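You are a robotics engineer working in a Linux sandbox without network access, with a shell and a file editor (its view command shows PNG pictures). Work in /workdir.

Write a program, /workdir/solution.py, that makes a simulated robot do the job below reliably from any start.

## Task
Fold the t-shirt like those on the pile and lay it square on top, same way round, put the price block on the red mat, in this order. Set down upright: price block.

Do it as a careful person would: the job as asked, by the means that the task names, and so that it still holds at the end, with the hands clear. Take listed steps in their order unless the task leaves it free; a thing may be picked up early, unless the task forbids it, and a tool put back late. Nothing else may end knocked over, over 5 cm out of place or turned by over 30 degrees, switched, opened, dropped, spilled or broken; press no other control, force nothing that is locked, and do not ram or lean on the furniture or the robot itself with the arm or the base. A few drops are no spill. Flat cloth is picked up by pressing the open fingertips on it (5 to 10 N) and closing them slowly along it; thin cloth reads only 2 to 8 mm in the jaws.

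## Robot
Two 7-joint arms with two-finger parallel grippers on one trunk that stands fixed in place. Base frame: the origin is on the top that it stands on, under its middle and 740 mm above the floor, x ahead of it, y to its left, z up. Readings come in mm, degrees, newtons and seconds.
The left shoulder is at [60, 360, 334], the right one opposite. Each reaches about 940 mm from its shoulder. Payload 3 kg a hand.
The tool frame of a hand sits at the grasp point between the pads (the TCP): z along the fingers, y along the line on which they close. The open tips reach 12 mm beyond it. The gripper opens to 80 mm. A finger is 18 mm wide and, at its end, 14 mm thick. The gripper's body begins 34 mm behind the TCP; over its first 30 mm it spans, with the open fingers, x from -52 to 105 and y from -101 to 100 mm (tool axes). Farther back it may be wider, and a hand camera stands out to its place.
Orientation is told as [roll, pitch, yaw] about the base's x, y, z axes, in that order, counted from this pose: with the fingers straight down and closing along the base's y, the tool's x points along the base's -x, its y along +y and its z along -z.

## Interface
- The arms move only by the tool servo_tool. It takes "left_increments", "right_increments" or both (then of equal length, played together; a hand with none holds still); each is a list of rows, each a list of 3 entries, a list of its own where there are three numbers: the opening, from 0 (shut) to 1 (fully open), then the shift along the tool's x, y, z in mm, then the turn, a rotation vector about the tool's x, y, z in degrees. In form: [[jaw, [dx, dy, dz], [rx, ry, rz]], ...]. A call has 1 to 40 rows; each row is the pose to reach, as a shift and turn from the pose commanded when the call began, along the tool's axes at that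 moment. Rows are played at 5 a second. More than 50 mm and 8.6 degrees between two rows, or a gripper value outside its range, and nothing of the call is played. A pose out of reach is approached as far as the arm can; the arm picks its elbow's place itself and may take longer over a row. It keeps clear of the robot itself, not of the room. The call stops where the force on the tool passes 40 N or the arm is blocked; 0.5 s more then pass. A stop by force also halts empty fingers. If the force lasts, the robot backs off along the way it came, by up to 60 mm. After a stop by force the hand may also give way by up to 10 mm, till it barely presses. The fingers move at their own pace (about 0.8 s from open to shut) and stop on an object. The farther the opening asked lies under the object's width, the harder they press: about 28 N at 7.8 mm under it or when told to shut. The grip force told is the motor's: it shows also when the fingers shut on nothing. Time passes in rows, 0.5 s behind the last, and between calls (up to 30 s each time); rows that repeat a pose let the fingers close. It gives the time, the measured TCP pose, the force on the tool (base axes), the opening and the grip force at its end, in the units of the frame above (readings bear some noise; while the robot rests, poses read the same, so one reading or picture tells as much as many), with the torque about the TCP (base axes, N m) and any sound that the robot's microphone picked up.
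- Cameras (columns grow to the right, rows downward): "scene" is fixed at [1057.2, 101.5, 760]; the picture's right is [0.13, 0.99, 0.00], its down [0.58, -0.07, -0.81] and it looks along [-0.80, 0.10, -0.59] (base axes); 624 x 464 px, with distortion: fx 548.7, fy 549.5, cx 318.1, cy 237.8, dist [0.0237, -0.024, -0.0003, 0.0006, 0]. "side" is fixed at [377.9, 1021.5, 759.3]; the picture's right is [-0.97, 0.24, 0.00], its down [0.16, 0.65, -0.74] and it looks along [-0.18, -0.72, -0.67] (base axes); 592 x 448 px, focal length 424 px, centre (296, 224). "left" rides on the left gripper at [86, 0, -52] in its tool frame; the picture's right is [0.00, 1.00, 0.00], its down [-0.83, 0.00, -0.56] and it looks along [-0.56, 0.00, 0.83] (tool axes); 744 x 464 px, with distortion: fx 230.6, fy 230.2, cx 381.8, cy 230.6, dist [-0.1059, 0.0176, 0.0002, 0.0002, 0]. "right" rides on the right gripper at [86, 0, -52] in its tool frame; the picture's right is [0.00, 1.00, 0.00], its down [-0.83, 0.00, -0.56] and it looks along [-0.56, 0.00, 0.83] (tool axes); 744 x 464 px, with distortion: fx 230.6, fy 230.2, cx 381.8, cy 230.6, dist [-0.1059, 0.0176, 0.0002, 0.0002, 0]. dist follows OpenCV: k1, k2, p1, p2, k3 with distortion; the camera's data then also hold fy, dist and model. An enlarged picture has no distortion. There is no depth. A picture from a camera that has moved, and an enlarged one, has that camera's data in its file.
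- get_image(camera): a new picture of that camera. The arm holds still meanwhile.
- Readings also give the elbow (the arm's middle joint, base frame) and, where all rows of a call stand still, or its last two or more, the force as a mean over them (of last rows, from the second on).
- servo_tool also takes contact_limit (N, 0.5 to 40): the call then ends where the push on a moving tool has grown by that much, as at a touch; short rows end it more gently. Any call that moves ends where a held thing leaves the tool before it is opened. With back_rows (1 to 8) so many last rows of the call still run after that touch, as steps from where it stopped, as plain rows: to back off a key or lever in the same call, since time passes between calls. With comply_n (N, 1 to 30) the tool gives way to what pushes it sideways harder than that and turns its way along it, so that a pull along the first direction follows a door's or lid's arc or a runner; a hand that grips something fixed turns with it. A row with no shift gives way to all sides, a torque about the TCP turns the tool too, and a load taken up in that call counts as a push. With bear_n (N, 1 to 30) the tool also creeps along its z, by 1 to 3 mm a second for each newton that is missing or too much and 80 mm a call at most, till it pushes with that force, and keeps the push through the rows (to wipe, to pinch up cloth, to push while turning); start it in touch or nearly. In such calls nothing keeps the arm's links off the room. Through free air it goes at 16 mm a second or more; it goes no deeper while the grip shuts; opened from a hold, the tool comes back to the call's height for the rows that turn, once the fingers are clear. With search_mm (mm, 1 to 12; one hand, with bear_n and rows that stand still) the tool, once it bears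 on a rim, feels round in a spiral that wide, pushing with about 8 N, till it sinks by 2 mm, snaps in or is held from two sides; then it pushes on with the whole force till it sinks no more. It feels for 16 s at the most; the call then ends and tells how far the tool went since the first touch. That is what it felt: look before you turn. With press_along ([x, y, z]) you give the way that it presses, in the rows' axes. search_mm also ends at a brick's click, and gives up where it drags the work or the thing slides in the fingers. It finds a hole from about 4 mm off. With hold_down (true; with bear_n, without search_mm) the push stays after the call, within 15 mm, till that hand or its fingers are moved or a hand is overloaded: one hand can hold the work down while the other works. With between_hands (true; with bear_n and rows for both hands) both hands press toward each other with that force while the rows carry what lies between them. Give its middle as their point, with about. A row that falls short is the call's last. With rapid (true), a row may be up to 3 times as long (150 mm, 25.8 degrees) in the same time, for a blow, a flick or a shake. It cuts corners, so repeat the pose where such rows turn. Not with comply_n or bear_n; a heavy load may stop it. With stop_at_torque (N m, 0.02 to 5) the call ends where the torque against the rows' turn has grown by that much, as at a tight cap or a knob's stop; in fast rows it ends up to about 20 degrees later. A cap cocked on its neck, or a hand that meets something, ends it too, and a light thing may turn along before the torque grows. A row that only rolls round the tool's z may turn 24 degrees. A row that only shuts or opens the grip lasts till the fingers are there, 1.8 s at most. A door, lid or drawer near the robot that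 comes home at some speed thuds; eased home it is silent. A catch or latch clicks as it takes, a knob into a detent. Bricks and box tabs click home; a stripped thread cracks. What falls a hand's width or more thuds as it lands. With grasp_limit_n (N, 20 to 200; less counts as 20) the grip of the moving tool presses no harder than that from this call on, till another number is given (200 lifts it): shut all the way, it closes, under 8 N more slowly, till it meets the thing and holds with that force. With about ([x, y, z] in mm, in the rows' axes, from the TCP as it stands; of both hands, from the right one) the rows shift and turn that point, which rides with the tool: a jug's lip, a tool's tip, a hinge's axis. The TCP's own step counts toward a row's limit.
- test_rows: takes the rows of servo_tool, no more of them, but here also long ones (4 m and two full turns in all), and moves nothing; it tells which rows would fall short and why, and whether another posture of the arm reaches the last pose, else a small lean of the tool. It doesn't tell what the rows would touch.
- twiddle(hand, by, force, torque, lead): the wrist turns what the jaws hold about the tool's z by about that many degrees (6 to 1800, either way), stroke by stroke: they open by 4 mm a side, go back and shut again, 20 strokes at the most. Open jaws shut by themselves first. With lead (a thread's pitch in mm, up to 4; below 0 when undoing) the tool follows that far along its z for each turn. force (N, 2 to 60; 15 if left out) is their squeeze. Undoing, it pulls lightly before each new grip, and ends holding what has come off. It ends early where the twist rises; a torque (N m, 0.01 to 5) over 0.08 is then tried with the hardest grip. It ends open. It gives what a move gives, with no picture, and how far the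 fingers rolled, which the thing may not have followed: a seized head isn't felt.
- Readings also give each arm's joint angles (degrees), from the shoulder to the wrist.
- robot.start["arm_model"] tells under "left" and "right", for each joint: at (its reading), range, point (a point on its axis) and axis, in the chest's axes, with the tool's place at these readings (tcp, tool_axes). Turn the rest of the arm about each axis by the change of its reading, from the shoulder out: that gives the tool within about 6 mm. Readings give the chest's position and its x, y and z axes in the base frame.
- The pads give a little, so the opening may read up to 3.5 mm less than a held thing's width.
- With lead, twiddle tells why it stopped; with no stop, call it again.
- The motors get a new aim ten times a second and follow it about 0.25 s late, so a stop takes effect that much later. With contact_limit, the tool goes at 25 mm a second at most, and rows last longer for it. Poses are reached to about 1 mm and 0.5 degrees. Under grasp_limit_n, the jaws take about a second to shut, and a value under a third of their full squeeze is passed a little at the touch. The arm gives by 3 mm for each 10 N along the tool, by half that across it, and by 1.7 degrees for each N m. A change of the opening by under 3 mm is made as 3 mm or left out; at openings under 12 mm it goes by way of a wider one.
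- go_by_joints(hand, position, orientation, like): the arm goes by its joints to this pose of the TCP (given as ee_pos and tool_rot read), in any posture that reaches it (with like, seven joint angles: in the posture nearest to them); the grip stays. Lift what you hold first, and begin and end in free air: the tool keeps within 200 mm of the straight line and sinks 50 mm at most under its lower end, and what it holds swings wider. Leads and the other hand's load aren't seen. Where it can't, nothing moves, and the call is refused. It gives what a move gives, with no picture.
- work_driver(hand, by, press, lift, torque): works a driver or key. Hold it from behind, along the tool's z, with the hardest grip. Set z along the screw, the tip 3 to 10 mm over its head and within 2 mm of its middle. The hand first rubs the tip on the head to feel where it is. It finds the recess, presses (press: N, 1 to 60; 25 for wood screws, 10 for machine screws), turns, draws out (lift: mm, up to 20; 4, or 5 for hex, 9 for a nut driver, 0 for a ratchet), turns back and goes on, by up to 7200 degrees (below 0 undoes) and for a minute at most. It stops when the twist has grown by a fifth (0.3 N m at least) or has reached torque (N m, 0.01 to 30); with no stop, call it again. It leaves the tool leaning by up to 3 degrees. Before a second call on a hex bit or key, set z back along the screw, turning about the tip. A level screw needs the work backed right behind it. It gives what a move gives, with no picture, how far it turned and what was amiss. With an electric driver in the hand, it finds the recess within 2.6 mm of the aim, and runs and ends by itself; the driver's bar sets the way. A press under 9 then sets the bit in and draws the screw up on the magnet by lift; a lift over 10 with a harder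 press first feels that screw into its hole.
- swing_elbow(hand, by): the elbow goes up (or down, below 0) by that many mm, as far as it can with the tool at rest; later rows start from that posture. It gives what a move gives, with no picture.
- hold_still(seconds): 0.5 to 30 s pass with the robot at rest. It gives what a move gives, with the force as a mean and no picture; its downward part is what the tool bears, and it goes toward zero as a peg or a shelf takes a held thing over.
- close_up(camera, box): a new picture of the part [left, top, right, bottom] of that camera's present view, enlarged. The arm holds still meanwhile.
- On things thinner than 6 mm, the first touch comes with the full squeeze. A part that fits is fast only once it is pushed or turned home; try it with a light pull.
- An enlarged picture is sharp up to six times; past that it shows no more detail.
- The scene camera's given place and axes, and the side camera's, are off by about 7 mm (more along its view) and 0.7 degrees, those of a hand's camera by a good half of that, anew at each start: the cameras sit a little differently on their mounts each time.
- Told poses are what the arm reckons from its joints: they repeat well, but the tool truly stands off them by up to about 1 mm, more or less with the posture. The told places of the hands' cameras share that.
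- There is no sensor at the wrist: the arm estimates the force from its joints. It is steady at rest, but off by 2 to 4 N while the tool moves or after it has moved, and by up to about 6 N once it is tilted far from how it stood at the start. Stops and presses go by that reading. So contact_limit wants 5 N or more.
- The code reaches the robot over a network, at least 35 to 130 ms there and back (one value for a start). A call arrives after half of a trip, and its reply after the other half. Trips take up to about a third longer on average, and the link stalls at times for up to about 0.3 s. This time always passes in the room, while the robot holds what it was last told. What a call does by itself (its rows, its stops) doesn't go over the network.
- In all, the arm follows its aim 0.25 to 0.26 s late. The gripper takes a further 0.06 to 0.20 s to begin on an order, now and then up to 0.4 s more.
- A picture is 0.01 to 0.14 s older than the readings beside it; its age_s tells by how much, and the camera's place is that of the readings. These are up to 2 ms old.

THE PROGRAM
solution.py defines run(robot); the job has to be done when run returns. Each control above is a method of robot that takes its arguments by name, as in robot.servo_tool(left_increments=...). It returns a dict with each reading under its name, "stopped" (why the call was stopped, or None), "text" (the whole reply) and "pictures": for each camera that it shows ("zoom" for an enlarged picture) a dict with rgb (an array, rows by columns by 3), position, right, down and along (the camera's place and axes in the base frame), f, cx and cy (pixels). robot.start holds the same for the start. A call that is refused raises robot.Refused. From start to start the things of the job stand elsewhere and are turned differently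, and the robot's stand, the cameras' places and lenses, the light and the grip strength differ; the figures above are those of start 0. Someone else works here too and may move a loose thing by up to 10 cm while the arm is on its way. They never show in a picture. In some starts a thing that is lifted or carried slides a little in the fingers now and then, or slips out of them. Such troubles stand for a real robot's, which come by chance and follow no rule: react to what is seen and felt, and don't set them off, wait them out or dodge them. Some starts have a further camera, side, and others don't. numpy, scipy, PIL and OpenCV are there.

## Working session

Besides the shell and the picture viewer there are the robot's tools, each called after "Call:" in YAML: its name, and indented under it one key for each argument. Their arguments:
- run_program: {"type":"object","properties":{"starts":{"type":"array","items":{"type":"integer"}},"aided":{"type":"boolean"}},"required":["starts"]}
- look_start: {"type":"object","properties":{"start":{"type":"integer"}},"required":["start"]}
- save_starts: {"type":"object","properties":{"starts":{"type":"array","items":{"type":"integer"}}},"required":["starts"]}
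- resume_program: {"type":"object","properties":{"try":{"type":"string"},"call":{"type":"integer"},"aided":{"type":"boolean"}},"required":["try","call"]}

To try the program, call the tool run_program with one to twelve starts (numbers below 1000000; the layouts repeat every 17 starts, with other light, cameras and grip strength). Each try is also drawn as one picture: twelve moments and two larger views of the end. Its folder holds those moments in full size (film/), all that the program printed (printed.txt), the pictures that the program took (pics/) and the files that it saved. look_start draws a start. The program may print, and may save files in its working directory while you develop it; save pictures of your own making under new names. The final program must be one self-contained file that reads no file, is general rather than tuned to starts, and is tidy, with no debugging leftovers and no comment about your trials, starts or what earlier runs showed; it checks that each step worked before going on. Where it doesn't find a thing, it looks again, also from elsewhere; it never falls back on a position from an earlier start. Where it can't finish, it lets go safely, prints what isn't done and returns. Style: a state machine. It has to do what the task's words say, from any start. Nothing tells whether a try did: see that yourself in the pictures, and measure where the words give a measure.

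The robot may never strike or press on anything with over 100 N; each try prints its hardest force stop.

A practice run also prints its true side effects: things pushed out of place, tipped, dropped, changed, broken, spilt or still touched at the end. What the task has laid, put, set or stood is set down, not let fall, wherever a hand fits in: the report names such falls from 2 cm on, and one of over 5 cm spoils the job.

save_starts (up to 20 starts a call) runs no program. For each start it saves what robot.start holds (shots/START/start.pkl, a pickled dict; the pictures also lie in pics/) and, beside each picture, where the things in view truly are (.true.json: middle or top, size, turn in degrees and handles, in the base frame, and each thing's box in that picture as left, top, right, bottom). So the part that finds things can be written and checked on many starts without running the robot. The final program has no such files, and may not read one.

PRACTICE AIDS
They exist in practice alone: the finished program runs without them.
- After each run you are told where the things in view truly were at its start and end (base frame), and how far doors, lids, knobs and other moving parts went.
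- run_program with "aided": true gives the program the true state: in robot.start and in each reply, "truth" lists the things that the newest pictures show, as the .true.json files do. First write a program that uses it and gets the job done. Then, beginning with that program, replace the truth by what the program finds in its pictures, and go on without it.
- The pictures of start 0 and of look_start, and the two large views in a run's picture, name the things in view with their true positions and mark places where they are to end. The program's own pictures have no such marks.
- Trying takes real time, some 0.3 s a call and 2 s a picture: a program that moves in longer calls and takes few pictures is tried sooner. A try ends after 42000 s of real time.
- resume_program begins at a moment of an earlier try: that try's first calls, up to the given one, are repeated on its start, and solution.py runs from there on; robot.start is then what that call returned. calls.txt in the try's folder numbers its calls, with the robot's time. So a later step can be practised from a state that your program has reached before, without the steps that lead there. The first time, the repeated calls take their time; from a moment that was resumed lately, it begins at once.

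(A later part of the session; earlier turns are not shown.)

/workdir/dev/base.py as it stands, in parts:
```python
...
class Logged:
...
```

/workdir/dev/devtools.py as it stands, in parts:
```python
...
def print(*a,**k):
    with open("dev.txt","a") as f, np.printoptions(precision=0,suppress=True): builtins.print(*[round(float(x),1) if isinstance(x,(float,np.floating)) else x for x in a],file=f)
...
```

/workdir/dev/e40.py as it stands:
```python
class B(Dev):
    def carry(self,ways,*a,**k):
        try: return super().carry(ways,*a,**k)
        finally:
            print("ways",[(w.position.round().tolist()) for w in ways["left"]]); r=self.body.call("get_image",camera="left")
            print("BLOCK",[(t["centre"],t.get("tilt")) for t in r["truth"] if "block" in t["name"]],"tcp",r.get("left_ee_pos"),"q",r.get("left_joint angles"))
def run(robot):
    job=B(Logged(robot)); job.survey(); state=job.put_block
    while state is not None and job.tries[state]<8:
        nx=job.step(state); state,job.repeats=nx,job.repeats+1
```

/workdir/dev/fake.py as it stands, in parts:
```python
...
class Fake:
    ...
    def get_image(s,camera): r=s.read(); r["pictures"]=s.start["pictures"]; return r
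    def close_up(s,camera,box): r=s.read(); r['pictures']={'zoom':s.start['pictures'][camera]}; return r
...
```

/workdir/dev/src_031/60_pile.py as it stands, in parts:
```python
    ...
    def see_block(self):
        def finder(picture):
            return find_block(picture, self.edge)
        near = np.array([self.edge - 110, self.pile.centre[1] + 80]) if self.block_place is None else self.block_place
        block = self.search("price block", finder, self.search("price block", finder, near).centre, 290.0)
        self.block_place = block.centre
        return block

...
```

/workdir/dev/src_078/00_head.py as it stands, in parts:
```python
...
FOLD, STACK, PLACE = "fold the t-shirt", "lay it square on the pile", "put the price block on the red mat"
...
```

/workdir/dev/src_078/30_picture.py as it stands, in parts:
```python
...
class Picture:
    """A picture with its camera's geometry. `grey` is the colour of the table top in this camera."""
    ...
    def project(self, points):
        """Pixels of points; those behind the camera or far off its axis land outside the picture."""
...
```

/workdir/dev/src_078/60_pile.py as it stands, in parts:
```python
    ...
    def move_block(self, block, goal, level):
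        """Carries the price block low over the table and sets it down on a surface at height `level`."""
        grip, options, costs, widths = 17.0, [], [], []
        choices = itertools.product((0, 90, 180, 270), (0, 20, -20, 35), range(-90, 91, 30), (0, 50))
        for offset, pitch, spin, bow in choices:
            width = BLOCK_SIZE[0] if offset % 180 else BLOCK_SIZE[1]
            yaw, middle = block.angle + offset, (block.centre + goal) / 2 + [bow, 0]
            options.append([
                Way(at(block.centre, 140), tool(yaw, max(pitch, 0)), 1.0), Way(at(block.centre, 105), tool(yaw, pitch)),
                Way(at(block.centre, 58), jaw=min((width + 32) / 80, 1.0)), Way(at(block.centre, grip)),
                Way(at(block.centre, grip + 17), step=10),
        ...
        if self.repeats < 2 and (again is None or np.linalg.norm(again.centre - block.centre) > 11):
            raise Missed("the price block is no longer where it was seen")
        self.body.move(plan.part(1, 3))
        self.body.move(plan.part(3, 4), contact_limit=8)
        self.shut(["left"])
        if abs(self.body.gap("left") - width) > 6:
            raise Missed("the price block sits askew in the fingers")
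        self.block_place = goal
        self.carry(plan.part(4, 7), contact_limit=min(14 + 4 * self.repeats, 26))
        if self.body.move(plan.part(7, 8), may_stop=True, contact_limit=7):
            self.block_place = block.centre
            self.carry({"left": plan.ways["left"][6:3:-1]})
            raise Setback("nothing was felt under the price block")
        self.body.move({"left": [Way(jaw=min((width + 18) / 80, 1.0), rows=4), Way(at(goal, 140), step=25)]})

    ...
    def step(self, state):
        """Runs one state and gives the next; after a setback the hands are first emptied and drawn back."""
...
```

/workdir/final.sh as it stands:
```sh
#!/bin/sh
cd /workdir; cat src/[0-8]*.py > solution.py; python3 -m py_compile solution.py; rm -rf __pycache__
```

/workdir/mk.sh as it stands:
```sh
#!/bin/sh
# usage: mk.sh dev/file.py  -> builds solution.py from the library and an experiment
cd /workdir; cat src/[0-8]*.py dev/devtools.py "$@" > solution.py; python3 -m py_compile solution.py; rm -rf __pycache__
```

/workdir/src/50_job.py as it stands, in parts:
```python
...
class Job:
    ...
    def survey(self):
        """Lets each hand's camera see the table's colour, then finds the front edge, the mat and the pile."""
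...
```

```bash
cd /workdir && ./final.sh; for d in runs/079_*; do echo == $d; grep -B1 -A1 -E "^ways" $d/dev.txt | cut -c1-230; grep -E "Setback|CRASH" $d/dev.txt | cut -c1-120; done
```

```text
== runs/079_start183
  #33 servo t=59 (+6.5, real 8) L [397, 515, 34] [0, -20, 177] F[1, -1, 0] gap 56.2/31.5 
ways [[427.0, 642.0, 34.0], [412.0, 578.0, 34.0], [397.0, 515.0, 34.0]]
BLOCK [([395.0, 515.0, 36.0], 0)] tcp None q None
== runs/079_start188
  #32 servo t=63 (+10.2, real 13) L [345, 566, 33] [0, -20, -174] F[1, -1, -1] gap 28.1/35.9 
ways [[311.0, 763.0, 34.0], [379.0, 664.0, 34.0], [346.0, 565.0, 34.0]]
BLOCK [([344.0, 565.0, 34.0], 0)] tcp None q None
== runs/079_start200
  #33 servo t=64 (+6.6, real 8) L [398, 518, 34] [0, -20, 175] F[1, 0, -1] gap 56.2/39.0 
ways [[430.0, 644.0, 34.0], [414.0, 581.0, 34.0], [399.0, 517.0, 34.0]]
BLOCK [([393.0, 518.0, 35.0], 0)] tcp None q None
== runs/079_start205
  #32 servo t=65 (+10.2, real 14) L [345, 564, 34] [0, -20, -172] F[1, -1, 0] gap 28.1/40.1 
ways [[313.0, 763.0, 34.0], [379.0, 663.0, 34.0], [345.0, 564.0, 34.0]]
BLOCK [([345.0, 564.0, 35.0], 0)] tcp None q None
== runs/079_start217
  #32 servo t=62 (+6.6, real 8) L [395, 514, 34] [0, -20, 176] F[0, 1, -1] gap 56.2/22.4 
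ways [[426.0, 642.0, 34.0], [411.0, 579.0, 34.0], [395.0, 515.0, 34.0]]
BLOCK [([394.0, 514.0, 35.0], 0)] tcp None q None
== runs/079_start222
  #32 servo t=62 (+10.1, real 13) L [346, 565, 34] [0, -20, -174] F[1, 0, -3] gap 28.0/33.3 
ways [[311.0, 764.0, 34.0], [378.0, 665.0, 34.0], [346.0, 565.0, 34.0]]
BLOCK [([346.0, 565.0, 35.0], 0)] tcp None q None
```

```bash
cd /workdir && cat > dev/e41.py <<'E'
def run(robot):
    s=robot.start; print("TEXT",s["text"][:900])
    for cam in ("left","scene"):
        r=robot.get_image(camera=cam); print([(t["centre"],t.get("tilt")) for t in r["truth"] if "block" in t["name"]])
    P=Picture(r["pictures"]["scene"]); tip=np.array(s["left_ee_pos"])+[0,0,30]; u,v=P.project(tip); h=150*P.focal[0]/np.linalg.norm(tip-P.position); H,W=P.rgb.shape[:2]
    u,v=np.clip(u,h,W-h),np.clip(v,h,H-h)
    cv2.imwrite("shots.png",np.asarray(robot.close_up(camera="scene",box=[int(u-h),int(v-h),int(u+h),int(v+h)])["pictures"]["zoom"]["rgb"])[:,:,::-1])
E
./mk.sh dev/e41.py; grep -B3 -A6 "put_block: stopped\|clear_front: stopped" runs/049_start157/dev.txt | cut -c1-200
```

```text
  #170 servo t=370 (+2.2, real 2) L [310, 719, 17] [0, 20, 26] F[-2, 0, 1] gap 60.1/0.1 
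  #171 servo t=371 (+1.6, real 2) L [310, 719, 17] [0, 20, 26] F[-2, 0, 1] gap 28.1/22.4 
  #172 servo t=379 (+8.1, real 11) L [368, 581, 35] [0, 20, 5] F[0, 1, 2] gap 27.4/22.0 STOP stopped in row 10 (left hand): the force on the tool changed by as much as was asked; the commanded pose no
Setback in put_block: stopped in row 10 (left hand): the force on the tool changed by as much as was asked; the commanded pose now lies on the row's line, as far along as the tool got
  truth [[56, 567, 72], [61, 633, 70], [96, 607, 70], [98, 543, 79]] [35, 585, 67] 105 0.2
  #175 servo t=380 (+1.1, real 1) L [368, 581, 33] [0, 20, 5] F[0, 0, 0] gap 27.4/22.0 STOP stopped in row 1 (left hand): the force on the tool changed by as much as was asked; the commanded pose now 
  #176 servo t=382 (+1.5, real 1) L [368, 581, 33] [0, 20, 5] F[0, 0, 0] gap 51.5/0.1 
  #177 servo t=384 (+2.3, real 2) L [385, 582, 151] [0, 20, 5] F[0, 0, 0] gap 51.5/0.1 
STATE put_block call 177
  #178 go_by t=386 (+2.0, real 1) L [388, 515, 399] [0, 34, 0] F[0, 1, 0] gap 51.5/0.0 
--
  #185 go_by t=394 (+3.7, real 2) L [367, 584, 140] [0, 20, 0] F[1, 0, 0] gap 79.6/0.0 
  #187 servo t=396 (+1.4, real 1) L [367, 583, 58] [0, 20, 0] F[-1, 1, 2] gap 59.4/0.0 
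  #188 servo t=398 (+2.6, real 2) L [366, 584, 17] [0, 20, 0] F[0, -1, 2] gap 59.8/0.0 STOP stopped in row 1 (left hand): the force on the tool changed by as much as was asked; the commanded pose now 
Setback in put_block: stopped in row 1 (left hand): the force on the tool changed by as much as was asked; the commanded pose now lies on the row's line, as far along as the tool got
  truth [[56, 567, 72], [61, 633, 70], [96, 607, 70], [98, 543, 79]] [35, 585, 67] 105 0.2
  #191 servo t=400 (+1.5, real 1) L [366, 584, 17] [0, 20, 0] F[0, -1, 2] gap 79.6/0.0 
  #192 servo t=402 (+1.7, real 1) L [384, 583, 150] [0, 20, 0] F[-1, 1, 0] gap 79.6/0.0 
STATE put_block call 192
  #193 go_by t=404 (+2.1, real 1) L [388, 518, 399] [0, 34, 0] F[0, 1, 0] gap 79.6/0.0 
  #195 go_by t=405 (+1.5, real 1) L [409, 584, 399] [0, 34, 0] F[-2, -1, 1] gap 79.6/0.1 
```

Call:
resume_program:
  try: "078_start222"
  call: 162
  aided: true

```text
start 222: the program ran to its end; ended at 398 s after 3 calls; force stops 0; side effects: shop tee price is still touched; picture: runs/080_start222/film.png
truly, at the start (base frame, mm): yellow t-shirt middle [241.0, 34.0, 26.0], its own corners (two of the hem, then the upper outer ends) [[223.0, 41.0, 1.0], [257.0, -17.0, 1.0], [280.0, -53.0, 5.0], [174.0, 107.0, 1.0]], the middle of its top edge [242.0, -81.0, 1.0], 24% lying open; price block middle [311.0, 762.0, 18.0], turned -114.0 degrees; red mat top [347.0, 565.0, 3.0], turned 90.0 degrees; folded yellow t-shirt middle [192.0, 558.0, 52.0], turned 96.0 degrees; folded yellow t-shirt middle [185.0, 559.0, 31.0], turned 97.0 degrees; folded yellow t-shirt middle [180.0, 554.0, 10.0], turned 94.0 degrees
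truly, at the end (base frame, mm): yellow t-shirt middle [197.0, 555.0, 76.0], its own corners (two of the hem, then the upper outer ends) [[125.0, 532.0, 69.0], [122.0, 584.0, 75.0], [139.0, 534.0, 80.0], [158.0, 557.0, 67.0]], the middle of its top edge [85.0, 552.0, 64.0], 27% lying open; price block middle [373.0, 639.0, 21.0], turned -153.0 degrees; red mat top [347.0, 565.0, 3.0], turned 90.0 degrees; folded yellow t-shirt middle [184.0, 559.0, 31.0], turned 97.0 degrees; folded yellow t-shirt middle [189.0, 559.0, 52.0], turned 96.0 degrees; folded yellow t-shirt middle [179.0, 554.0, 10.0], turned 94.0 degrees
```

```bash
cd /workdir && ./final.sh; cat runs/080_start222/dev.txt | cut -c1-400
```

```text
TEXT clock: 398.1
left_ee_pos: [370.2, 637.1, 36.5]
left_tool_rot: [-1.2, -19.1, -152.3]
left_contact_force: [-0.4, -0.9, 1.5]
left_ft_torque: [0.24, -0.05, -0.15]
left_finger_gap: 27.4
left_grip_force: 32.6
left_joint angles: [-79.4, 27.8, 35.6, 137.3, -33.3, 43.7, -167.9]
left_elbow: [144.8, 554.1, 582.0]
right_ee_pos: [460.0, -359.6, 359.8]
right_tool_rot: [-0.1, 0.1, 0.0]
right_contact_force: [-1.3, 1.1, 0.9]
right_ft_torque: [-0.06, -0.05, -0.19]
right_finger_gap: 27.5
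right_grip_force: 0.1
right_joint angles: [-0.3, -27.2, 0.4, 141.9, 0.1, 65.3, 0.0]
right_elbow: [-10.9, -358.9, 653.0]
left joints allow a turn about the tool's z of: [60.0, -350.0]
chest position: [-0.1, 0.1, 334.0]
chest axes: [[1.0, 0.0, 0.0], [0.0, 1.0, 0.0], [0.0, 0.0, 1.0]]
stopped in row 9 (left hand): the force on the tool changed by as much as was asked; the commanded pose now lies on the row's line, as far along
[([373.0, 639.0, 21.0], 7)]
[([373.0, 639.0, 21.0], 7)]
```

View /workdir/runs/080_start222/shots.png

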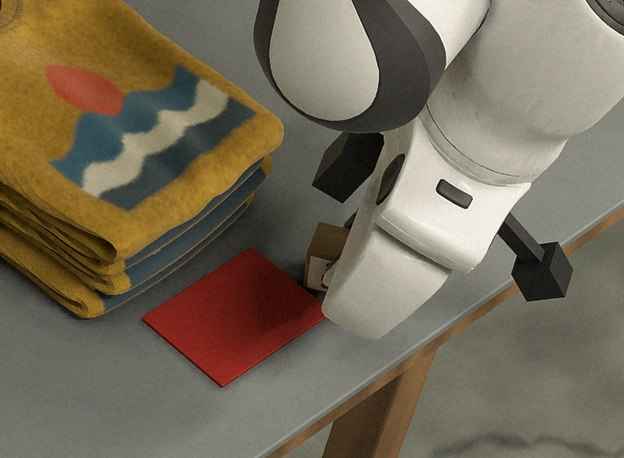

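```bash
cd /workdir && sed -i 's/contact_limit=min(14 + 4 \* self.repeats, 26))/contact_limit=11)/; s/grip, options, costs, widths = 17.0,/grip, options, costs, widths = 19.0,/' src/60_pile.py && grep -n "part(4, 7)\|widths = 1" src/60_pile.py && cat > dev/e42.py <<'E'
def run(robot):
    job=B(Logged(robot)); job.survey()
    def aside():
        job.move_block(job.see_block(),job.mat.centre+[6,20],3.0)
    job.step(aside); state=job.put_block
    while state is not None and job.tries[state]<8:
        nx=job.step(state); state,job.repeats=nx,job.repeats+1
    print("UNDONE",PLACE in job.undone)
E
./mk.sh dev/e40.py dev/e42.py
```

```text
287:        grip, options, costs, widths = 19.0, [], [], []
318:        self.carry(plan.part(4, 7), contact_limit=11)
```

Call:
run_program:
  starts: [170,171,172,173,174,175,176,177,178]
  aided: true

```text
start 170: the program ran to its end; ended at 88 s after 56 calls; force stops 0; side effects: none; picture: runs/081_start170/film.png
truly, at the start (base frame, mm): yellow t-shirt middle [233.0, -87.0, 26.0], its own corners (two of the hem, then the upper outer ends) [[215.0, -82.0, 1.0], [254.0, -136.0, 1.0], [279.0, -170.0, 5.0], [161.0, -20.0, 1.0]], the middle of its top edge [244.0, -201.0, 1.0], 24% lying open; price block middle [302.0, 683.0, 18.0], turned -17.0 degrees; red mat top [347.0, 515.0, 3.0], turned 90.0 degrees; folded yellow t-shirt middle [92.0, 570.0, 52.0], turned 102.0 degrees; folded yellow t-shirt middle [86.0, 571.0, 31.0], turned 104.0 degrees; folded yellow t-shirt middle [81.0, 563.0, 10.0], turned 101.0 degrees
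truly, at the end (base frame, mm): yellow t-shirt middle [233.0, -87.0, 26.0], its own corners (two of the hem, then the upper outer ends) [[215.0, -82.0, 1.0], [254.0, -136.0, 1.0], [279.0, -170.0, 5.0], [161.0, -20.0, 1.0]], the middle of its top edge [244.0, -201.0, 1.0], 24% lying open; price block middle [346.0, 514.0, 21.0], turned -18.0 degrees; red mat top [347.0, 515.0, 3.0], turned 90.0 degrees; folded yellow t-shirt middle [92.0, 570.0, 52.0], turned 102.0 degrees; folded yellow t-shirt middle [86.0, 571.0, 31.0], turned 104.0 degrees; folded yellow t-shirt middle [81.0, 563.0, 10.0], turned 101.0 degrees

start 171: the program ran to its end; ended at 107 s after 56 calls; force stops 0; side effects: none; picture: runs/081_start171/film.png
truly, at the start (base frame, mm): yellow t-shirt middle [241.0, 34.0, 26.0], its own corners (two of the hem, then the upper outer ends) [[223.0, 40.0, 1.0], [257.0, -17.0, 1.0], [280.0, -53.0, 5.0], [174.0, 107.0, 1.0]], the middle of its top edge [242.0, -81.0, 1.0], 24% lying open; price block middle [311.0, 762.0, 18.0], turned -114.0 degrees; red mat top [347.0, 565.0, 3.0], turned 90.0 degrees; folded yellow t-shirt middle [192.0, 558.0, 52.0], turned 96.0 degrees; folded yellow t-shirt middle [185.0, 559.0, 31.0], turned 97.0 degrees; folded yellow t-shirt middle [180.0, 554.0, 10.0], turned 94.0 degrees
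truly, at the end (base frame, mm): yellow t-shirt middle [241.0, 34.0, 26.0], its own corners (two of the hem, then the upper outer ends) [[223.0, 40.0, 1.0], [257.0, -17.0, 1.0], [280.0, -53.0, 5.0], [174.0, 107.0, 1.0]], the middle of its top edge [242.0, -81.0, 1.0], 24% lying open; price block middle [344.0, 564.0, 21.0], turned -174.0 degrees; red mat top [347.0, 565.0, 3.0], turned 90.0 degrees; folded yellow t-shirt middle [192.0, 558.0, 52.0], turned 96.0 degrees; folded yellow t-shirt middle [185.0, 559.0, 31.0], turned 97.0 degrees; folded yellow t-shirt middle [180.0, 554.0, 10.0], turned 94.0 degrees

start 172: the program ran to its end; ended at 88 s after 56 calls; force stops 0; side effects: none; picture: runs/081_start172/film.png
truly, at the start (base frame, mm): yellow t-shirt middle [146.0, 8.0, 26.0], its own corners (two of the hem, then the upper outer ends) [[132.0, 21.0, 1.0], [140.0, -46.0, 1.0], [146.0, -87.0, 5.0], [115.0, 102.0, 1.0]], the middle of its top edge [100.0, -98.0, 1.0], 24% lying open; price block middle [277.0, 688.0, 18.0], turned -33.0 degrees; red mat top [347.0, 565.0, 3.0], turned 90.0 degrees
truly, at the end (base frame, mm): yellow t-shirt middle [146.0, 8.0, 26.0], its own corners (two of the hem, then the upper outer ends) [[132.0, 21.0, 1.0], [140.0, -46.0, 1.0], [146.0, -87.0, 5.0], [115.0, 102.0, 1.0]], the middle of its top edge [100.0, -98.0, 1.0], 24% lying open; price block middle [346.0, 566.0, 21.0], turned -4.0 degrees; red mat top [347.0, 565.0, 3.0], turned 90.0 degrees; folded yellow t-shirt middle [64.0, 597.0, 52.0], turned 91.0 degrees; folded yellow t-shirt middle [58.0, 603.0, 31.0], turned 92.0 degrees; folded yellow t-shirt middle [55.0, 599.0, 10.0], turned 89.0 degrees

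start 173: the program ran to its end; ended at 96 s after 55 calls; force stops 0; side effects: none; picture: runs/081_start173/film.png
truly, at the start (base frame, mm): yellow t-shirt middle [176.0, -32.0, 26.0], its own corners (two of the hem, then the upper outer ends) [[159.0, -24.0, 1.0], [189.0, -83.0, 1.0], [208.0, -121.0, 5.0], [114.0, 46.0, 1.0]], the middle of its top edge [169.0, -146.0, 1.0], 24% lying open; price block middle [372.0, 685.0, 18.0], turned 116.0 degrees; red mat top [347.0, 565.0, 3.0], turned 90.0 degrees; folded yellow t-shirt middle [167.0, 654.0, 52.0], turned 109.0 degrees; folded yellow t-shirt middle [161.0, 660.0, 31.0], turned 110.0 degrees; folded yellow t-shirt middle [158.0, 651.0, 10.0], turned 108.0 degrees
truly, at the end (base frame, mm): yellow t-shirt middle [176.0, -32.0, 26.0], its own corners (two of the hem, then the upper outer ends) [[159.0, -24.0, 1.0], [189.0, -83.0, 1.0], [208.0, -121.0, 5.0], [114.0, 46.0, 1.0]], the middle of its top edge [169.0, -146.0, 1.0], 24% lying open; price block middle [343.0, 564.0, 21.0], turned 112.0 degrees; red mat top [347.0, 565.0, 3.0], turned 90.0 degrees; folded yellow t-shirt middle [167.0, 654.0, 52.0], turned 109.0 degrees; folded yellow t-shirt middle [161.0, 660.0, 31.0], turned 110.0 degrees; folded yellow t-shirt middle [158.0, 651.0, 10.0], turned 108.0 degrees

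start 174: the program ran to its end; ended at 94 s after 56 calls; force stops 0; side effects: none; picture: runs/081_start174/film.png
truly, at the start (base frame, mm): yellow t-shirt middle [179.0, -6.0, 26.0], its own corners (two of the hem, then the upper outer ends) [[160.0, -4.0, 1.0], [207.0, -52.0, 1.0], [237.0, -81.0, 5.0], [97.0, 49.0, 1.0]], the middle of its top edge [207.0, -118.0, 1.0], 24% lying open; price block middle [309.0, 718.0, 18.0], turned -155.0 degrees; red mat top [347.0, 515.0, 3.0], turned 90.0 degrees; folded yellow t-shirt middle [109.0, 561.0, 52.0], turned 71.0 degrees; folded yellow t-shirt middle [109.0, 570.0, 31.0], turned 72.0 degrees; folded yellow t-shirt middle [102.0, 565.0, 10.0], turned 70.0 degrees
truly, at the end (base frame, mm): yellow t-shirt middle [179.0, -6.0, 26.0], its own corners (two of the hem, then the upper outer ends) [[160.0, -4.0, 1.0], [207.0, -52.0, 1.0], [237.0, -81.0, 5.0], [97.0, 49.0, 1.0]], the middle of its top edge [207.0, -118.0, 1.0], 24% lying open; price block middle [346.0, 514.0, 21.0], turned 176.0 degrees; red mat top [347.0, 515.0, 3.0], turned 90.0 degrees; folded yellow t-shirt middle [109.0, 561.0, 52.0], turned 71.0 degrees; folded yellow t-shirt middle [109.0, 570.0, 31.0], turned 72.0 degrees; folded yellow t-shirt middle [102.0, 565.0, 10.0], turned 70.0 degrees

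start 175: the program ran to its end; ended at 96 s after 56 calls; force stops 0; side effects: none; picture: runs/081_start175/film.png
truly, at the start (base frame, mm): yellow t-shirt middle [248.0, -52.0, 26.0], its own corners (two of the hem, then the upper outer ends) [[229.0, -50.0, 1.0], [277.0, -96.0, 1.0], [308.0, -125.0, 5.0], [164.0, 1.0, 1.0]], the middle of its top edge [280.0, -162.0, 1.0], 24% lying open; price block middle [399.0, 756.0, 18.0], turned -127.0 degrees; red mat top [397.0, 565.0, 3.0], turned 90.0 degrees; folded yellow t-shirt middle [177.0, 574.0, 52.0], turned 108.0 degrees; folded yellow t-shirt middle [171.0, 579.0, 31.0], turned 109.0 degrees; folded yellow t-shirt middle [167.0, 570.0, 10.0], turned 106.0 degrees
truly, at the end (base frame, mm): yellow t-shirt middle [248.0, -52.0, 26.0], its own corners (two of the hem, then the upper outer ends) [[229.0, -50.0, 1.0], [277.0, -96.0, 1.0], [308.0, -125.0, 5.0], [164.0, 1.0, 1.0]], the middle of its top edge [280.0, -162.0, 1.0], 24% lying open; price block middle [398.0, 565.0, 21.0], turned -157.0 degrees; red mat top [397.0, 565.0, 3.0], turned 90.0 degrees; folded yellow t-shirt middle [177.0, 574.0, 52.0], turned 108.0 degrees; folded yellow t-shirt middle [171.0, 579.0, 31.0], turned 109.0 degrees; folded yellow t-shirt middle [167.0, 570.0, 10.0], turned 106.0 degrees

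start 176: the program ran to its end; ended at 87 s after 56 calls; force stops 0; side effects: none; picture: runs/081_start176/film.png
truly, at the start (base frame, mm): yellow t-shirt middle [213.0, 25.0, 26.0], its own corners (two of the hem, then the upper outer ends) [[198.0, 37.0, 1.0], [214.0, -28.0, 1.0], [225.0, -69.0, 5.0], [170.0, 115.0, 1.0]], the middle of its top edge [180.0, -85.0, 1.0], 24% lying open; price block middle [398.0, 606.0, 18.0], turned 98.0 degrees; red mat top [347.0, 565.0, 3.0], turned 90.0 degrees; folded yellow t-shirt middle [130.0, 586.0, 52.0], turned 83.0 degrees; folded yellow t-shirt middle [128.0, 598.0, 31.0], turned 84.0 degrees
truly, at the end (base frame, mm): yellow t-shirt middle [213.0, 25.0, 26.0], its own corners (two of the hem, then the upper outer ends) [[198.0, 37.0, 1.0], [214.0, -28.0, 1.0], [225.0, -69.0, 5.0], [170.0, 115.0, 1.0]], the middle of its top edge [180.0, -85.0, 1.0], 24% lying open; price block middle [344.0, 564.0, 21.0], turned 6.0 degrees; red mat top [347.0, 565.0, 3.0], turned 90.0 degrees; folded yellow t-shirt middle [130.0, 586.0, 52.0], turned 83.0 degrees; folded yellow t-shirt middle [128.0, 598.0, 31.0], turned 84.0 degrees; folded yellow t-shirt middle [122.0, 595.0, 10.0], turned 82.0 degrees

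start 177: the program ran to its end; ended at 120 s after 72 calls; force stops 0; side effects: none; picture: runs/081_start177/film.png
truly, at the start (base frame, mm): yellow t-shirt middle [258.0, -45.0, 26.0], its own corners (two of the hem, then the upper outer ends) [[239.0, -45.0, 1.0], [290.0, -88.0, 1.0], [322.0, -115.0, 5.0], [171.0, 3.0, 1.0]], the middle of its top edge [296.0, -154.0, 1.0], 24% lying open; price block middle [326.0, 578.0, 18.0], turned 95.0 degrees; red mat top [397.0, 515.0, 3.0], turned 90.0 degrees; folded yellow t-shirt middle [136.0, 565.0, 52.0], turned 68.0 degrees; folded yellow t-shirt middle [137.0, 572.0, 31.0], turned 69.0 degrees
truly, at the end (base frame, mm): yellow t-shirt middle [258.0, -45.0, 26.0], its own corners (two of the hem, then the upper outer ends) [[239.0, -45.0, 1.0], [290.0, -88.0, 1.0], [322.0, -115.0, 5.0], [171.0, 3.0, 1.0]], the middle of its top edge [296.0, -154.0, 1.0], 24% lying open; price block middle [397.0, 514.0, 21.0], turned 83.0 degrees; red mat top [397.0, 515.0, 3.0], turned 90.0 degrees; folded yellow t-shirt middle [136.0, 565.0, 52.0], turned 68.0 degrees; folded yellow t-shirt middle [137.0, 572.0, 31.0], turned 69.0 degrees; folded yellow t-shirt middle [130.0, 566.0, 10.0], turned 66.0 degrees

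start 178: the program ran to its end; ended at 85 s after 60 calls; force stops 0; side effects: none; picture: runs/081_start178/film.png
truly, at the start (base frame, mm): yellow t-shirt middle [254.0, -52.0, 26.0], its own corners (two of the hem, then the upper outer ends) [[236.0, -47.0, 1.0], [276.0, -101.0, 1.0], [302.0, -134.0, 5.0], [180.0, 14.0, 1.0]], the middle of its top edge [268.0, -166.0, 1.0], 24% lying open; price block middle [396.0, 600.0, 18.0], turned 73.0 degrees; red mat top [397.0, 465.0, 3.0], turned 90.0 degrees; folded yellow t-shirt middle [211.0, 546.0, 52.0], turned 87.0 degrees; folded yellow t-shirt middle [208.0, 555.0, 31.0], turned 88.0 degrees; folded yellow t-shirt middle [203.0, 551.0, 10.0], turned 85.0 degrees
truly, at the end (base frame, mm): yellow t-shirt middle [254.0, -52.0, 26.0], its own corners (two of the hem, then the upper outer ends) [[236.0, -47.0, 1.0], [276.0, -101.0, 1.0], [302.0, -134.0, 5.0], [180.0, 14.0, 1.0]], the middle of its top edge [268.0, -166.0, 1.0], 24% lying open; price block middle [394.0, 466.0, 21.0], turned 104.0 degrees; red mat top [397.0, 465.0, 3.0], turned 90.0 degrees; folded yellow t-shirt middle [211.0, 546.0, 52.0], turned 87.0 degrees; folded yellow t-shirt middle [208.0, 555.0, 31.0], turned 88.0 degrees; folded yellow t-shirt middle [203.0, 551.0, 10.0], turned 85.0 degrees
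```

Call:
run_program:
  starts: [179,180,181,182,183,184,185,186]
  aided: true

```text
start 179: the program ran to its end; ended at 107 s after 62 calls; force stops 0; side effects: none; picture: runs/082_start179/film.png
truly, at the start (base frame, mm): yellow t-shirt middle [315.0, -424.0, 26.0], its own corners (two of the hem, then the upper outer ends) [[299.0, -415.0, 1.0], [324.0, -477.0, 1.0], [340.0, -516.0, 5.0], [261.0, -342.0, 1.0]], the middle of its top edge [298.0, -538.0, 1.0], 24% lying open; price block middle [372.0, 234.0, 18.0], turned -26.0 degrees; red mat top [397.0, 115.0, 3.0], turned 90.0 degrees; folded yellow t-shirt middle [219.0, 36.0, 52.0], turned 71.0 degrees; folded yellow t-shirt middle [219.0, 45.0, 31.0], turned 72.0 degrees
truly, at the end (base frame, mm): yellow t-shirt middle [315.0, -424.0, 26.0], its own corners (two of the hem, then the upper outer ends) [[299.0, -415.0, 1.0], [324.0, -477.0, 1.0], [340.0, -516.0, 5.0], [261.0, -342.0, 1.0]], the middle of its top edge [298.0, -538.0, 1.0], 24% lying open; price block middle [398.0, 115.0, 21.0], turned 0.0 degrees; red mat top [397.0, 115.0, 3.0], turned 90.0 degrees; folded yellow t-shirt middle [219.0, 36.0, 52.0], turned 71.0 degrees; folded yellow t-shirt middle [219.0, 45.0, 31.0], turned 72.0 degrees; folded yellow t-shirt middle [212.0, 39.0, 10.0], turned 70.0 degrees

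start 180: the program ran to its end; ended at 87 s after 56 calls; force stops 0; side effects: none; picture: runs/082_start180/film.png
truly, at the start (base frame, mm): yellow t-shirt middle [217.0, -90.0, 26.0], its own corners (two of the hem, then the upper outer ends) [[200.0, -82.0, 1.0], [228.0, -143.0, 1.0], [246.0, -181.0, 5.0], [159.0, -10.0, 1.0]], the middle of its top edge [206.0, -205.0, 1.0], 24% lying open; price block middle [381.0, 722.0, 18.0], turned 26.0 degrees; red mat top [397.0, 565.0, 3.0], turned 90.0 degrees
truly, at the end (base frame, mm): yellow t-shirt middle [217.0, -90.0, 26.0], its own corners (two of the hem, then the upper outer ends) [[200.0, -82.0, 1.0], [228.0, -143.0, 1.0], [246.0, -181.0, 5.0], [159.0, -10.0, 1.0]], the middle of its top edge [206.0, -205.0, 1.0], 24% lying open; price block middle [396.0, 566.0, 21.0], turned -3.0 degrees; red mat top [397.0, 565.0, 3.0], turned 90.0 degrees; folded yellow t-shirt middle [105.0, 610.0, 52.0], turned 103.0 degrees; folded yellow t-shirt middle [98.0, 612.0, 31.0], turned 104.0 degrees; folded yellow t-shirt middle [94.0, 603.0, 10.0], turned 102.0 degrees

start 181: the program ran to its end; ended at 102 s after 56 calls; force stops 0; side effects: none; picture: runs/082_start181/film.png
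truly, at the start (base frame, mm): yellow t-shirt middle [184.0, -61.0, 26.0], its own corners (two of the hem, then the upper outer ends) [[165.0, -59.0, 1.0], [212.0, -107.0, 1.0], [242.0, -136.0, 5.0], [102.0, -6.0, 1.0]], the middle of its top edge [213.0, -173.0, 1.0], 24% lying open; price block middle [329.0, 719.0, 18.0], turned -167.0 degrees; red mat top [347.0, 565.0, 3.0], turned 90.0 degrees; folded yellow t-shirt middle [168.0, 563.0, 52.0], turned 90.0 degrees; folded yellow t-shirt middle [162.0, 569.0, 31.0], turned 92.0 degrees; folded yellow t-shirt middle [159.0, 564.0, 10.0], turned 89.0 degrees
truly, at the end (base frame, mm): yellow t-shirt middle [184.0, -61.0, 26.0], its own corners (two of the hem, then the upper outer ends) [[165.0, -59.0, 1.0], [212.0, -107.0, 1.0], [242.0, -136.0, 5.0], [102.0, -6.0, 1.0]], the middle of its top edge [213.0, -173.0, 1.0], 24% lying open; price block middle [346.0, 564.0, 21.0], turned 102.0 degrees; red mat top [347.0, 565.0, 3.0], turned 90.0 degrees; folded yellow t-shirt middle [168.0, 563.0, 52.0], turned 90.0 degrees; folded yellow t-shirt middle [162.0, 569.0, 31.0], turned 92.0 degrees; folded yellow t-shirt middle [159.0, 564.0, 10.0], turned 89.0 degrees

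start 182: the program ran to its end; ended at 98 s after 56 calls; force stops 0; side effects: none; picture: runs/082_start182/film.png
truly, at the start (base frame, mm): yellow t-shirt middle [241.0, -1.0, 26.0], its own corners (two of the hem, then the upper outer ends) [[222.0, 0.0, 1.0], [272.0, -45.0, 1.0], [303.0, -73.0, 5.0], [157.0, 50.0, 1.0]], the middle of its top edge [276.0, -110.0, 1.0], 24% lying open; price block middle [372.0, 766.0, 18.0], turned -173.0 degrees; red mat top [397.0, 515.0, 3.0], turned 90.0 degrees; folded yellow t-shirt middle [145.0, 580.0, 52.0], turned 69.0 degrees; folded yellow t-shirt middle [145.0, 587.0, 31.0], turned 70.0 degrees
truly, at the end (base frame, mm): yellow t-shirt middle [241.0, -1.0, 26.0], its own corners (two of the hem, then the upper outer ends) [[222.0, 0.0, 1.0], [272.0, -45.0, 1.0], [303.0, -73.0, 5.0], [157.0, 50.0, 1.0]], the middle of its top edge [276.0, -110.0, 1.0], 24% lying open; price block middle [396.0, 516.0, 21.0], turned -176.0 degrees; red mat top [397.0, 515.0, 3.0], turned 90.0 degrees; folded yellow t-shirt middle [145.0, 580.0, 52.0], turned 69.0 degrees; folded yellow t-shirt middle [145.0, 587.0, 31.0], turned 70.0 degrees; folded yellow t-shirt middle [138.0, 582.0, 10.0], turned 67.0 degrees

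start 183: the program ran to its end; ended at 91 s after 57 calls; force stops 0; side effects: none; picture: runs/082_start183/film.png
truly, at the start (base frame, mm): yellow t-shirt middle [184.0, -95.0, 26.0], its own corners (two of the hem, then the upper outer ends) [[168.0, -86.0, 1.0], [192.0, -148.0, 1.0], [208.0, -187.0, 5.0], [131.0, -12.0, 1.0]], the middle of its top edge [167.0, -209.0, 1.0], 24% lying open; price block middle [425.0, 641.0, 18.0], turned 118.0 degrees; red mat top [397.0, 515.0, 3.0], turned 90.0 degrees; folded yellow t-shirt middle [214.0, 557.0, 52.0], turned 62.0 degrees; folded yellow t-shirt middle [216.0, 560.0, 31.0], turned 63.0 degrees; folded yellow t-shirt middle [208.0, 558.0, 10.0], turned 61.0 degrees
truly, at the end (base frame, mm): yellow t-shirt middle [184.0, -95.0, 26.0], its own corners (two of the hem, then the upper outer ends) [[168.0, -86.0, 1.0], [192.0, -148.0, 1.0], [208.0, -187.0, 5.0], [131.0, -12.0, 1.0]], the middle of its top edge [167.0, -209.0, 1.0], 24% lying open; price block middle [395.0, 514.0, 21.0], turned 88.0 degrees; red mat top [397.0, 515.0, 3.0], turned 90.0 degrees; folded yellow t-shirt middle [214.0, 557.0, 52.0], turned 62.0 degrees; folded yellow t-shirt middle [216.0, 560.0, 31.0], turned 63.0 degrees; folded yellow t-shirt middle [208.0, 558.0, 10.0], turned 61.0 degrees

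start 184: the program ran to its end; ended at 88 s after 56 calls; force stops 0; side effects: none; picture: runs/082_start184/film.png
truly, at the start (base frame, mm): yellow t-shirt middle [238.0, -13.0, 26.0], its own corners (two of the hem, then the upper outer ends) [[220.0, -6.0, 1.0], [254.0, -64.0, 1.0], [275.0, -100.0, 5.0], [172.0, 61.0, 1.0]], the middle of its top edge [238.0, -128.0, 1.0], 24% lying open; price block middle [355.0, 675.0, 18.0], turned -122.0 degrees; red mat top [347.0, 565.0, 3.0], turned 90.0 degrees; folded yellow t-shirt middle [149.0, 591.0, 52.0], turned 75.0 degrees; folded yellow t-shirt middle [148.0, 603.0, 31.0], turned 76.0 degrees; folded yellow t-shirt middle [142.0, 597.0, 10.0], turned 73.0 degrees
truly, at the end (base frame, mm): yellow t-shirt middle [238.0, -13.0, 26.0], its own corners (two of the hem, then the upper outer ends) [[220.0, -6.0, 1.0], [254.0, -64.0, 1.0], [275.0, -100.0, 5.0], [172.0, 61.0, 1.0]], the middle of its top edge [238.0, -128.0, 1.0], 24% lying open; price block middle [347.0, 565.0, 21.0], turned -180.0 degrees; red mat top [347.0, 565.0, 3.0], turned 90.0 degrees; folded yellow t-shirt middle [149.0, 591.0, 52.0], turned 75.0 degrees; folded yellow t-shirt middle [148.0, 603.0, 31.0], turned 76.0 degrees; folded yellow t-shirt middle [142.0, 597.0, 10.0], turned 73.0 degrees

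start 185: the program ran to its end; ended at 89 s after 56 calls; force stops 0; side effects: none; picture: runs/082_start185/film.png
truly, at the start (base frame, mm): yellow t-shirt middle [237.0, -55.0, 26.0], its own corners (two of the hem, then the upper outer ends) [[223.0, -42.0, 1.0], [231.0, -109.0, 1.0], [237.0, -150.0, 5.0], [206.0, 38.0, 1.0]], the middle of its top edge [191.0, -161.0, 1.0], 24% lying open; price block middle [384.0, 644.0, 18.0], turned -89.0 degrees; red mat top [347.0, 565.0, 3.0], turned 90.0 degrees; folded yellow t-shirt middle [146.0, 572.0, 52.0], turned 61.0 degrees; folded yellow t-shirt middle [148.0, 576.0, 31.0], turned 62.0 degrees; folded yellow t-shirt middle [140.0, 573.0, 10.0], turned 60.0 degrees
truly, at the end (base frame, mm): yellow t-shirt middle [237.0, -55.0, 26.0], its own corners (two of the hem, then the upper outer ends) [[223.0, -42.0, 1.0], [231.0, -109.0, 1.0], [237.0, -150.0, 5.0], [206.0, 38.0, 1.0]], the middle of its top edge [191.0, -161.0, 1.0], 24% lying open; price block middle [347.0, 565.0, 21.0], turned -149.0 degrees; red mat top [347.0, 565.0, 3.0], turned 90.0 degrees; folded yellow t-shirt middle [146.0, 572.0, 52.0], turned 61.0 degrees; folded yellow t-shirt middle [148.0, 576.0, 31.0], turned 62.0 degrees; folded yellow t-shirt middle [140.0, 573.0, 10.0], turned 60.0 degrees

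start 186: the program ran to its end; ended at 106 s after 59 calls; force stops 0; side effects: none; picture: runs/082_start186/film.png
truly, at the start (base frame, mm): yellow t-shirt middle [290.0, -196.0, 26.0], its own corners (two of the hem, then the upper outer ends) [[274.0, -185.0, 1.0], [293.0, -249.0, 1.0], [306.0, -289.0, 5.0], [244.0, -108.0, 1.0]], the middle of its top edge [262.0, -307.0, 1.0], 24% lying open; price block middle [334.0, 724.0, 18.0], turned 92.0 degrees; red mat top [397.0, 465.0, 3.0], turned 90.0 degrees; folded yellow t-shirt middle [178.0, 540.0, 52.0], turned 78.0 degrees; folded yellow t-shirt middle [177.0, 554.0, 31.0], turned 79.0 degrees; folded yellow t-shirt middle [170.0, 547.0, 10.0], turned 77.0 degrees
truly, at the end (base frame, mm): yellow t-shirt middle [290.0, -196.0, 26.0], its own corners (two of the hem, then the upper outer ends) [[274.0, -185.0, 1.0], [293.0, -249.0, 1.0], [306.0, -289.0, 5.0], [244.0, -108.0, 1.0]], the middle of its top edge [262.0, -307.0, 1.0], 24% lying open; price block middle [394.0, 464.0, 21.0], turned 3.0 degrees; red mat top [397.0, 465.0, 3.0], turned 90.0 degrees; folded yellow t-shirt middle [178.0, 540.0, 52.0], turned 78.0 degrees; folded yellow t-shirt middle [177.0, 554.0, 31.0], turned 79.0 degrees; folded yellow t-shirt middle [170.0, 547.0, 10.0], turned 77.0 degrees
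```

```bash
cd /workdir && ./final.sh; cp solution.py dev/final_v7.py; for d in runs/08[12]_*; do echo -n "$d "; grep -E "Setback|CRASH|UNDONE" $d/dev.txt | cut -c1-70 | tr '\n' ' '; echo; done; diff solution.py dev/final_v6.py; grep -c "Logged\|truth" solution.py
```

```text
runs/081_start170 UNDONE False 
runs/081_start171 UNDONE False 
runs/081_start172 UNDONE False 
runs/081_start173 Setback in aside: the fingers shut on nothing UNDONE False 
runs/081_start174 UNDONE False 
runs/081_start175 Setback in aside: the fingers shut on nothing UNDONE False 
runs/081_start176 UNDONE False 
runs/081_start177 UNDONE False 
runs/081_start178 Setback in aside: stopped in row 6 (left hand): the force on the tool  UNDONE False 
runs/082_start179 UNDONE False 
runs/082_start180 UNDONE False 
runs/082_start181 UNDONE False 
runs/082_start182 UNDONE False 
runs/082_start183 UNDONE False 
runs/082_start184 UNDONE False 
runs/082_start185 UNDONE False 
runs/082_start186 UNDONE False 
918c918
<         misses = (abs(self.width - 173) - 19, self.length - 250, abs(self.sun_to_fold - 97) - 24,
---
>         misses = (abs(self.width - 170) - 16, self.length - 250, abs(self.sun_to_fold - 97) - 24,
1008c1008
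<     MOST_REPEATS, MOST_RESTARTS, MOST_TRIES = 5, 8, 40
---
>     MOST_REPEATS, MOST_RESTARTS, MOST_TRIES = 5, 6, 30
1543c1543
<         if not packet.is_neat(min(3 * self.tries[self.start_over], 6) + 6 * (self.tray is not None)):
---
>         if not packet.is_neat(2 * self.tries[self.start_over] + 6 * (self.tray is not None)):
1836c1836
<         grip, options, costs, widths = 19.0, [], [], []
---
>         grip, options, costs, widths = 17.0, [], [], []
1867c1867
<         self.carry(plan.part(4, 7), contact_limit=11)
---
>         self.carry(plan.part(4, 7), contact_limit=min(14 + 4 * self.repeats, 26))
0
```

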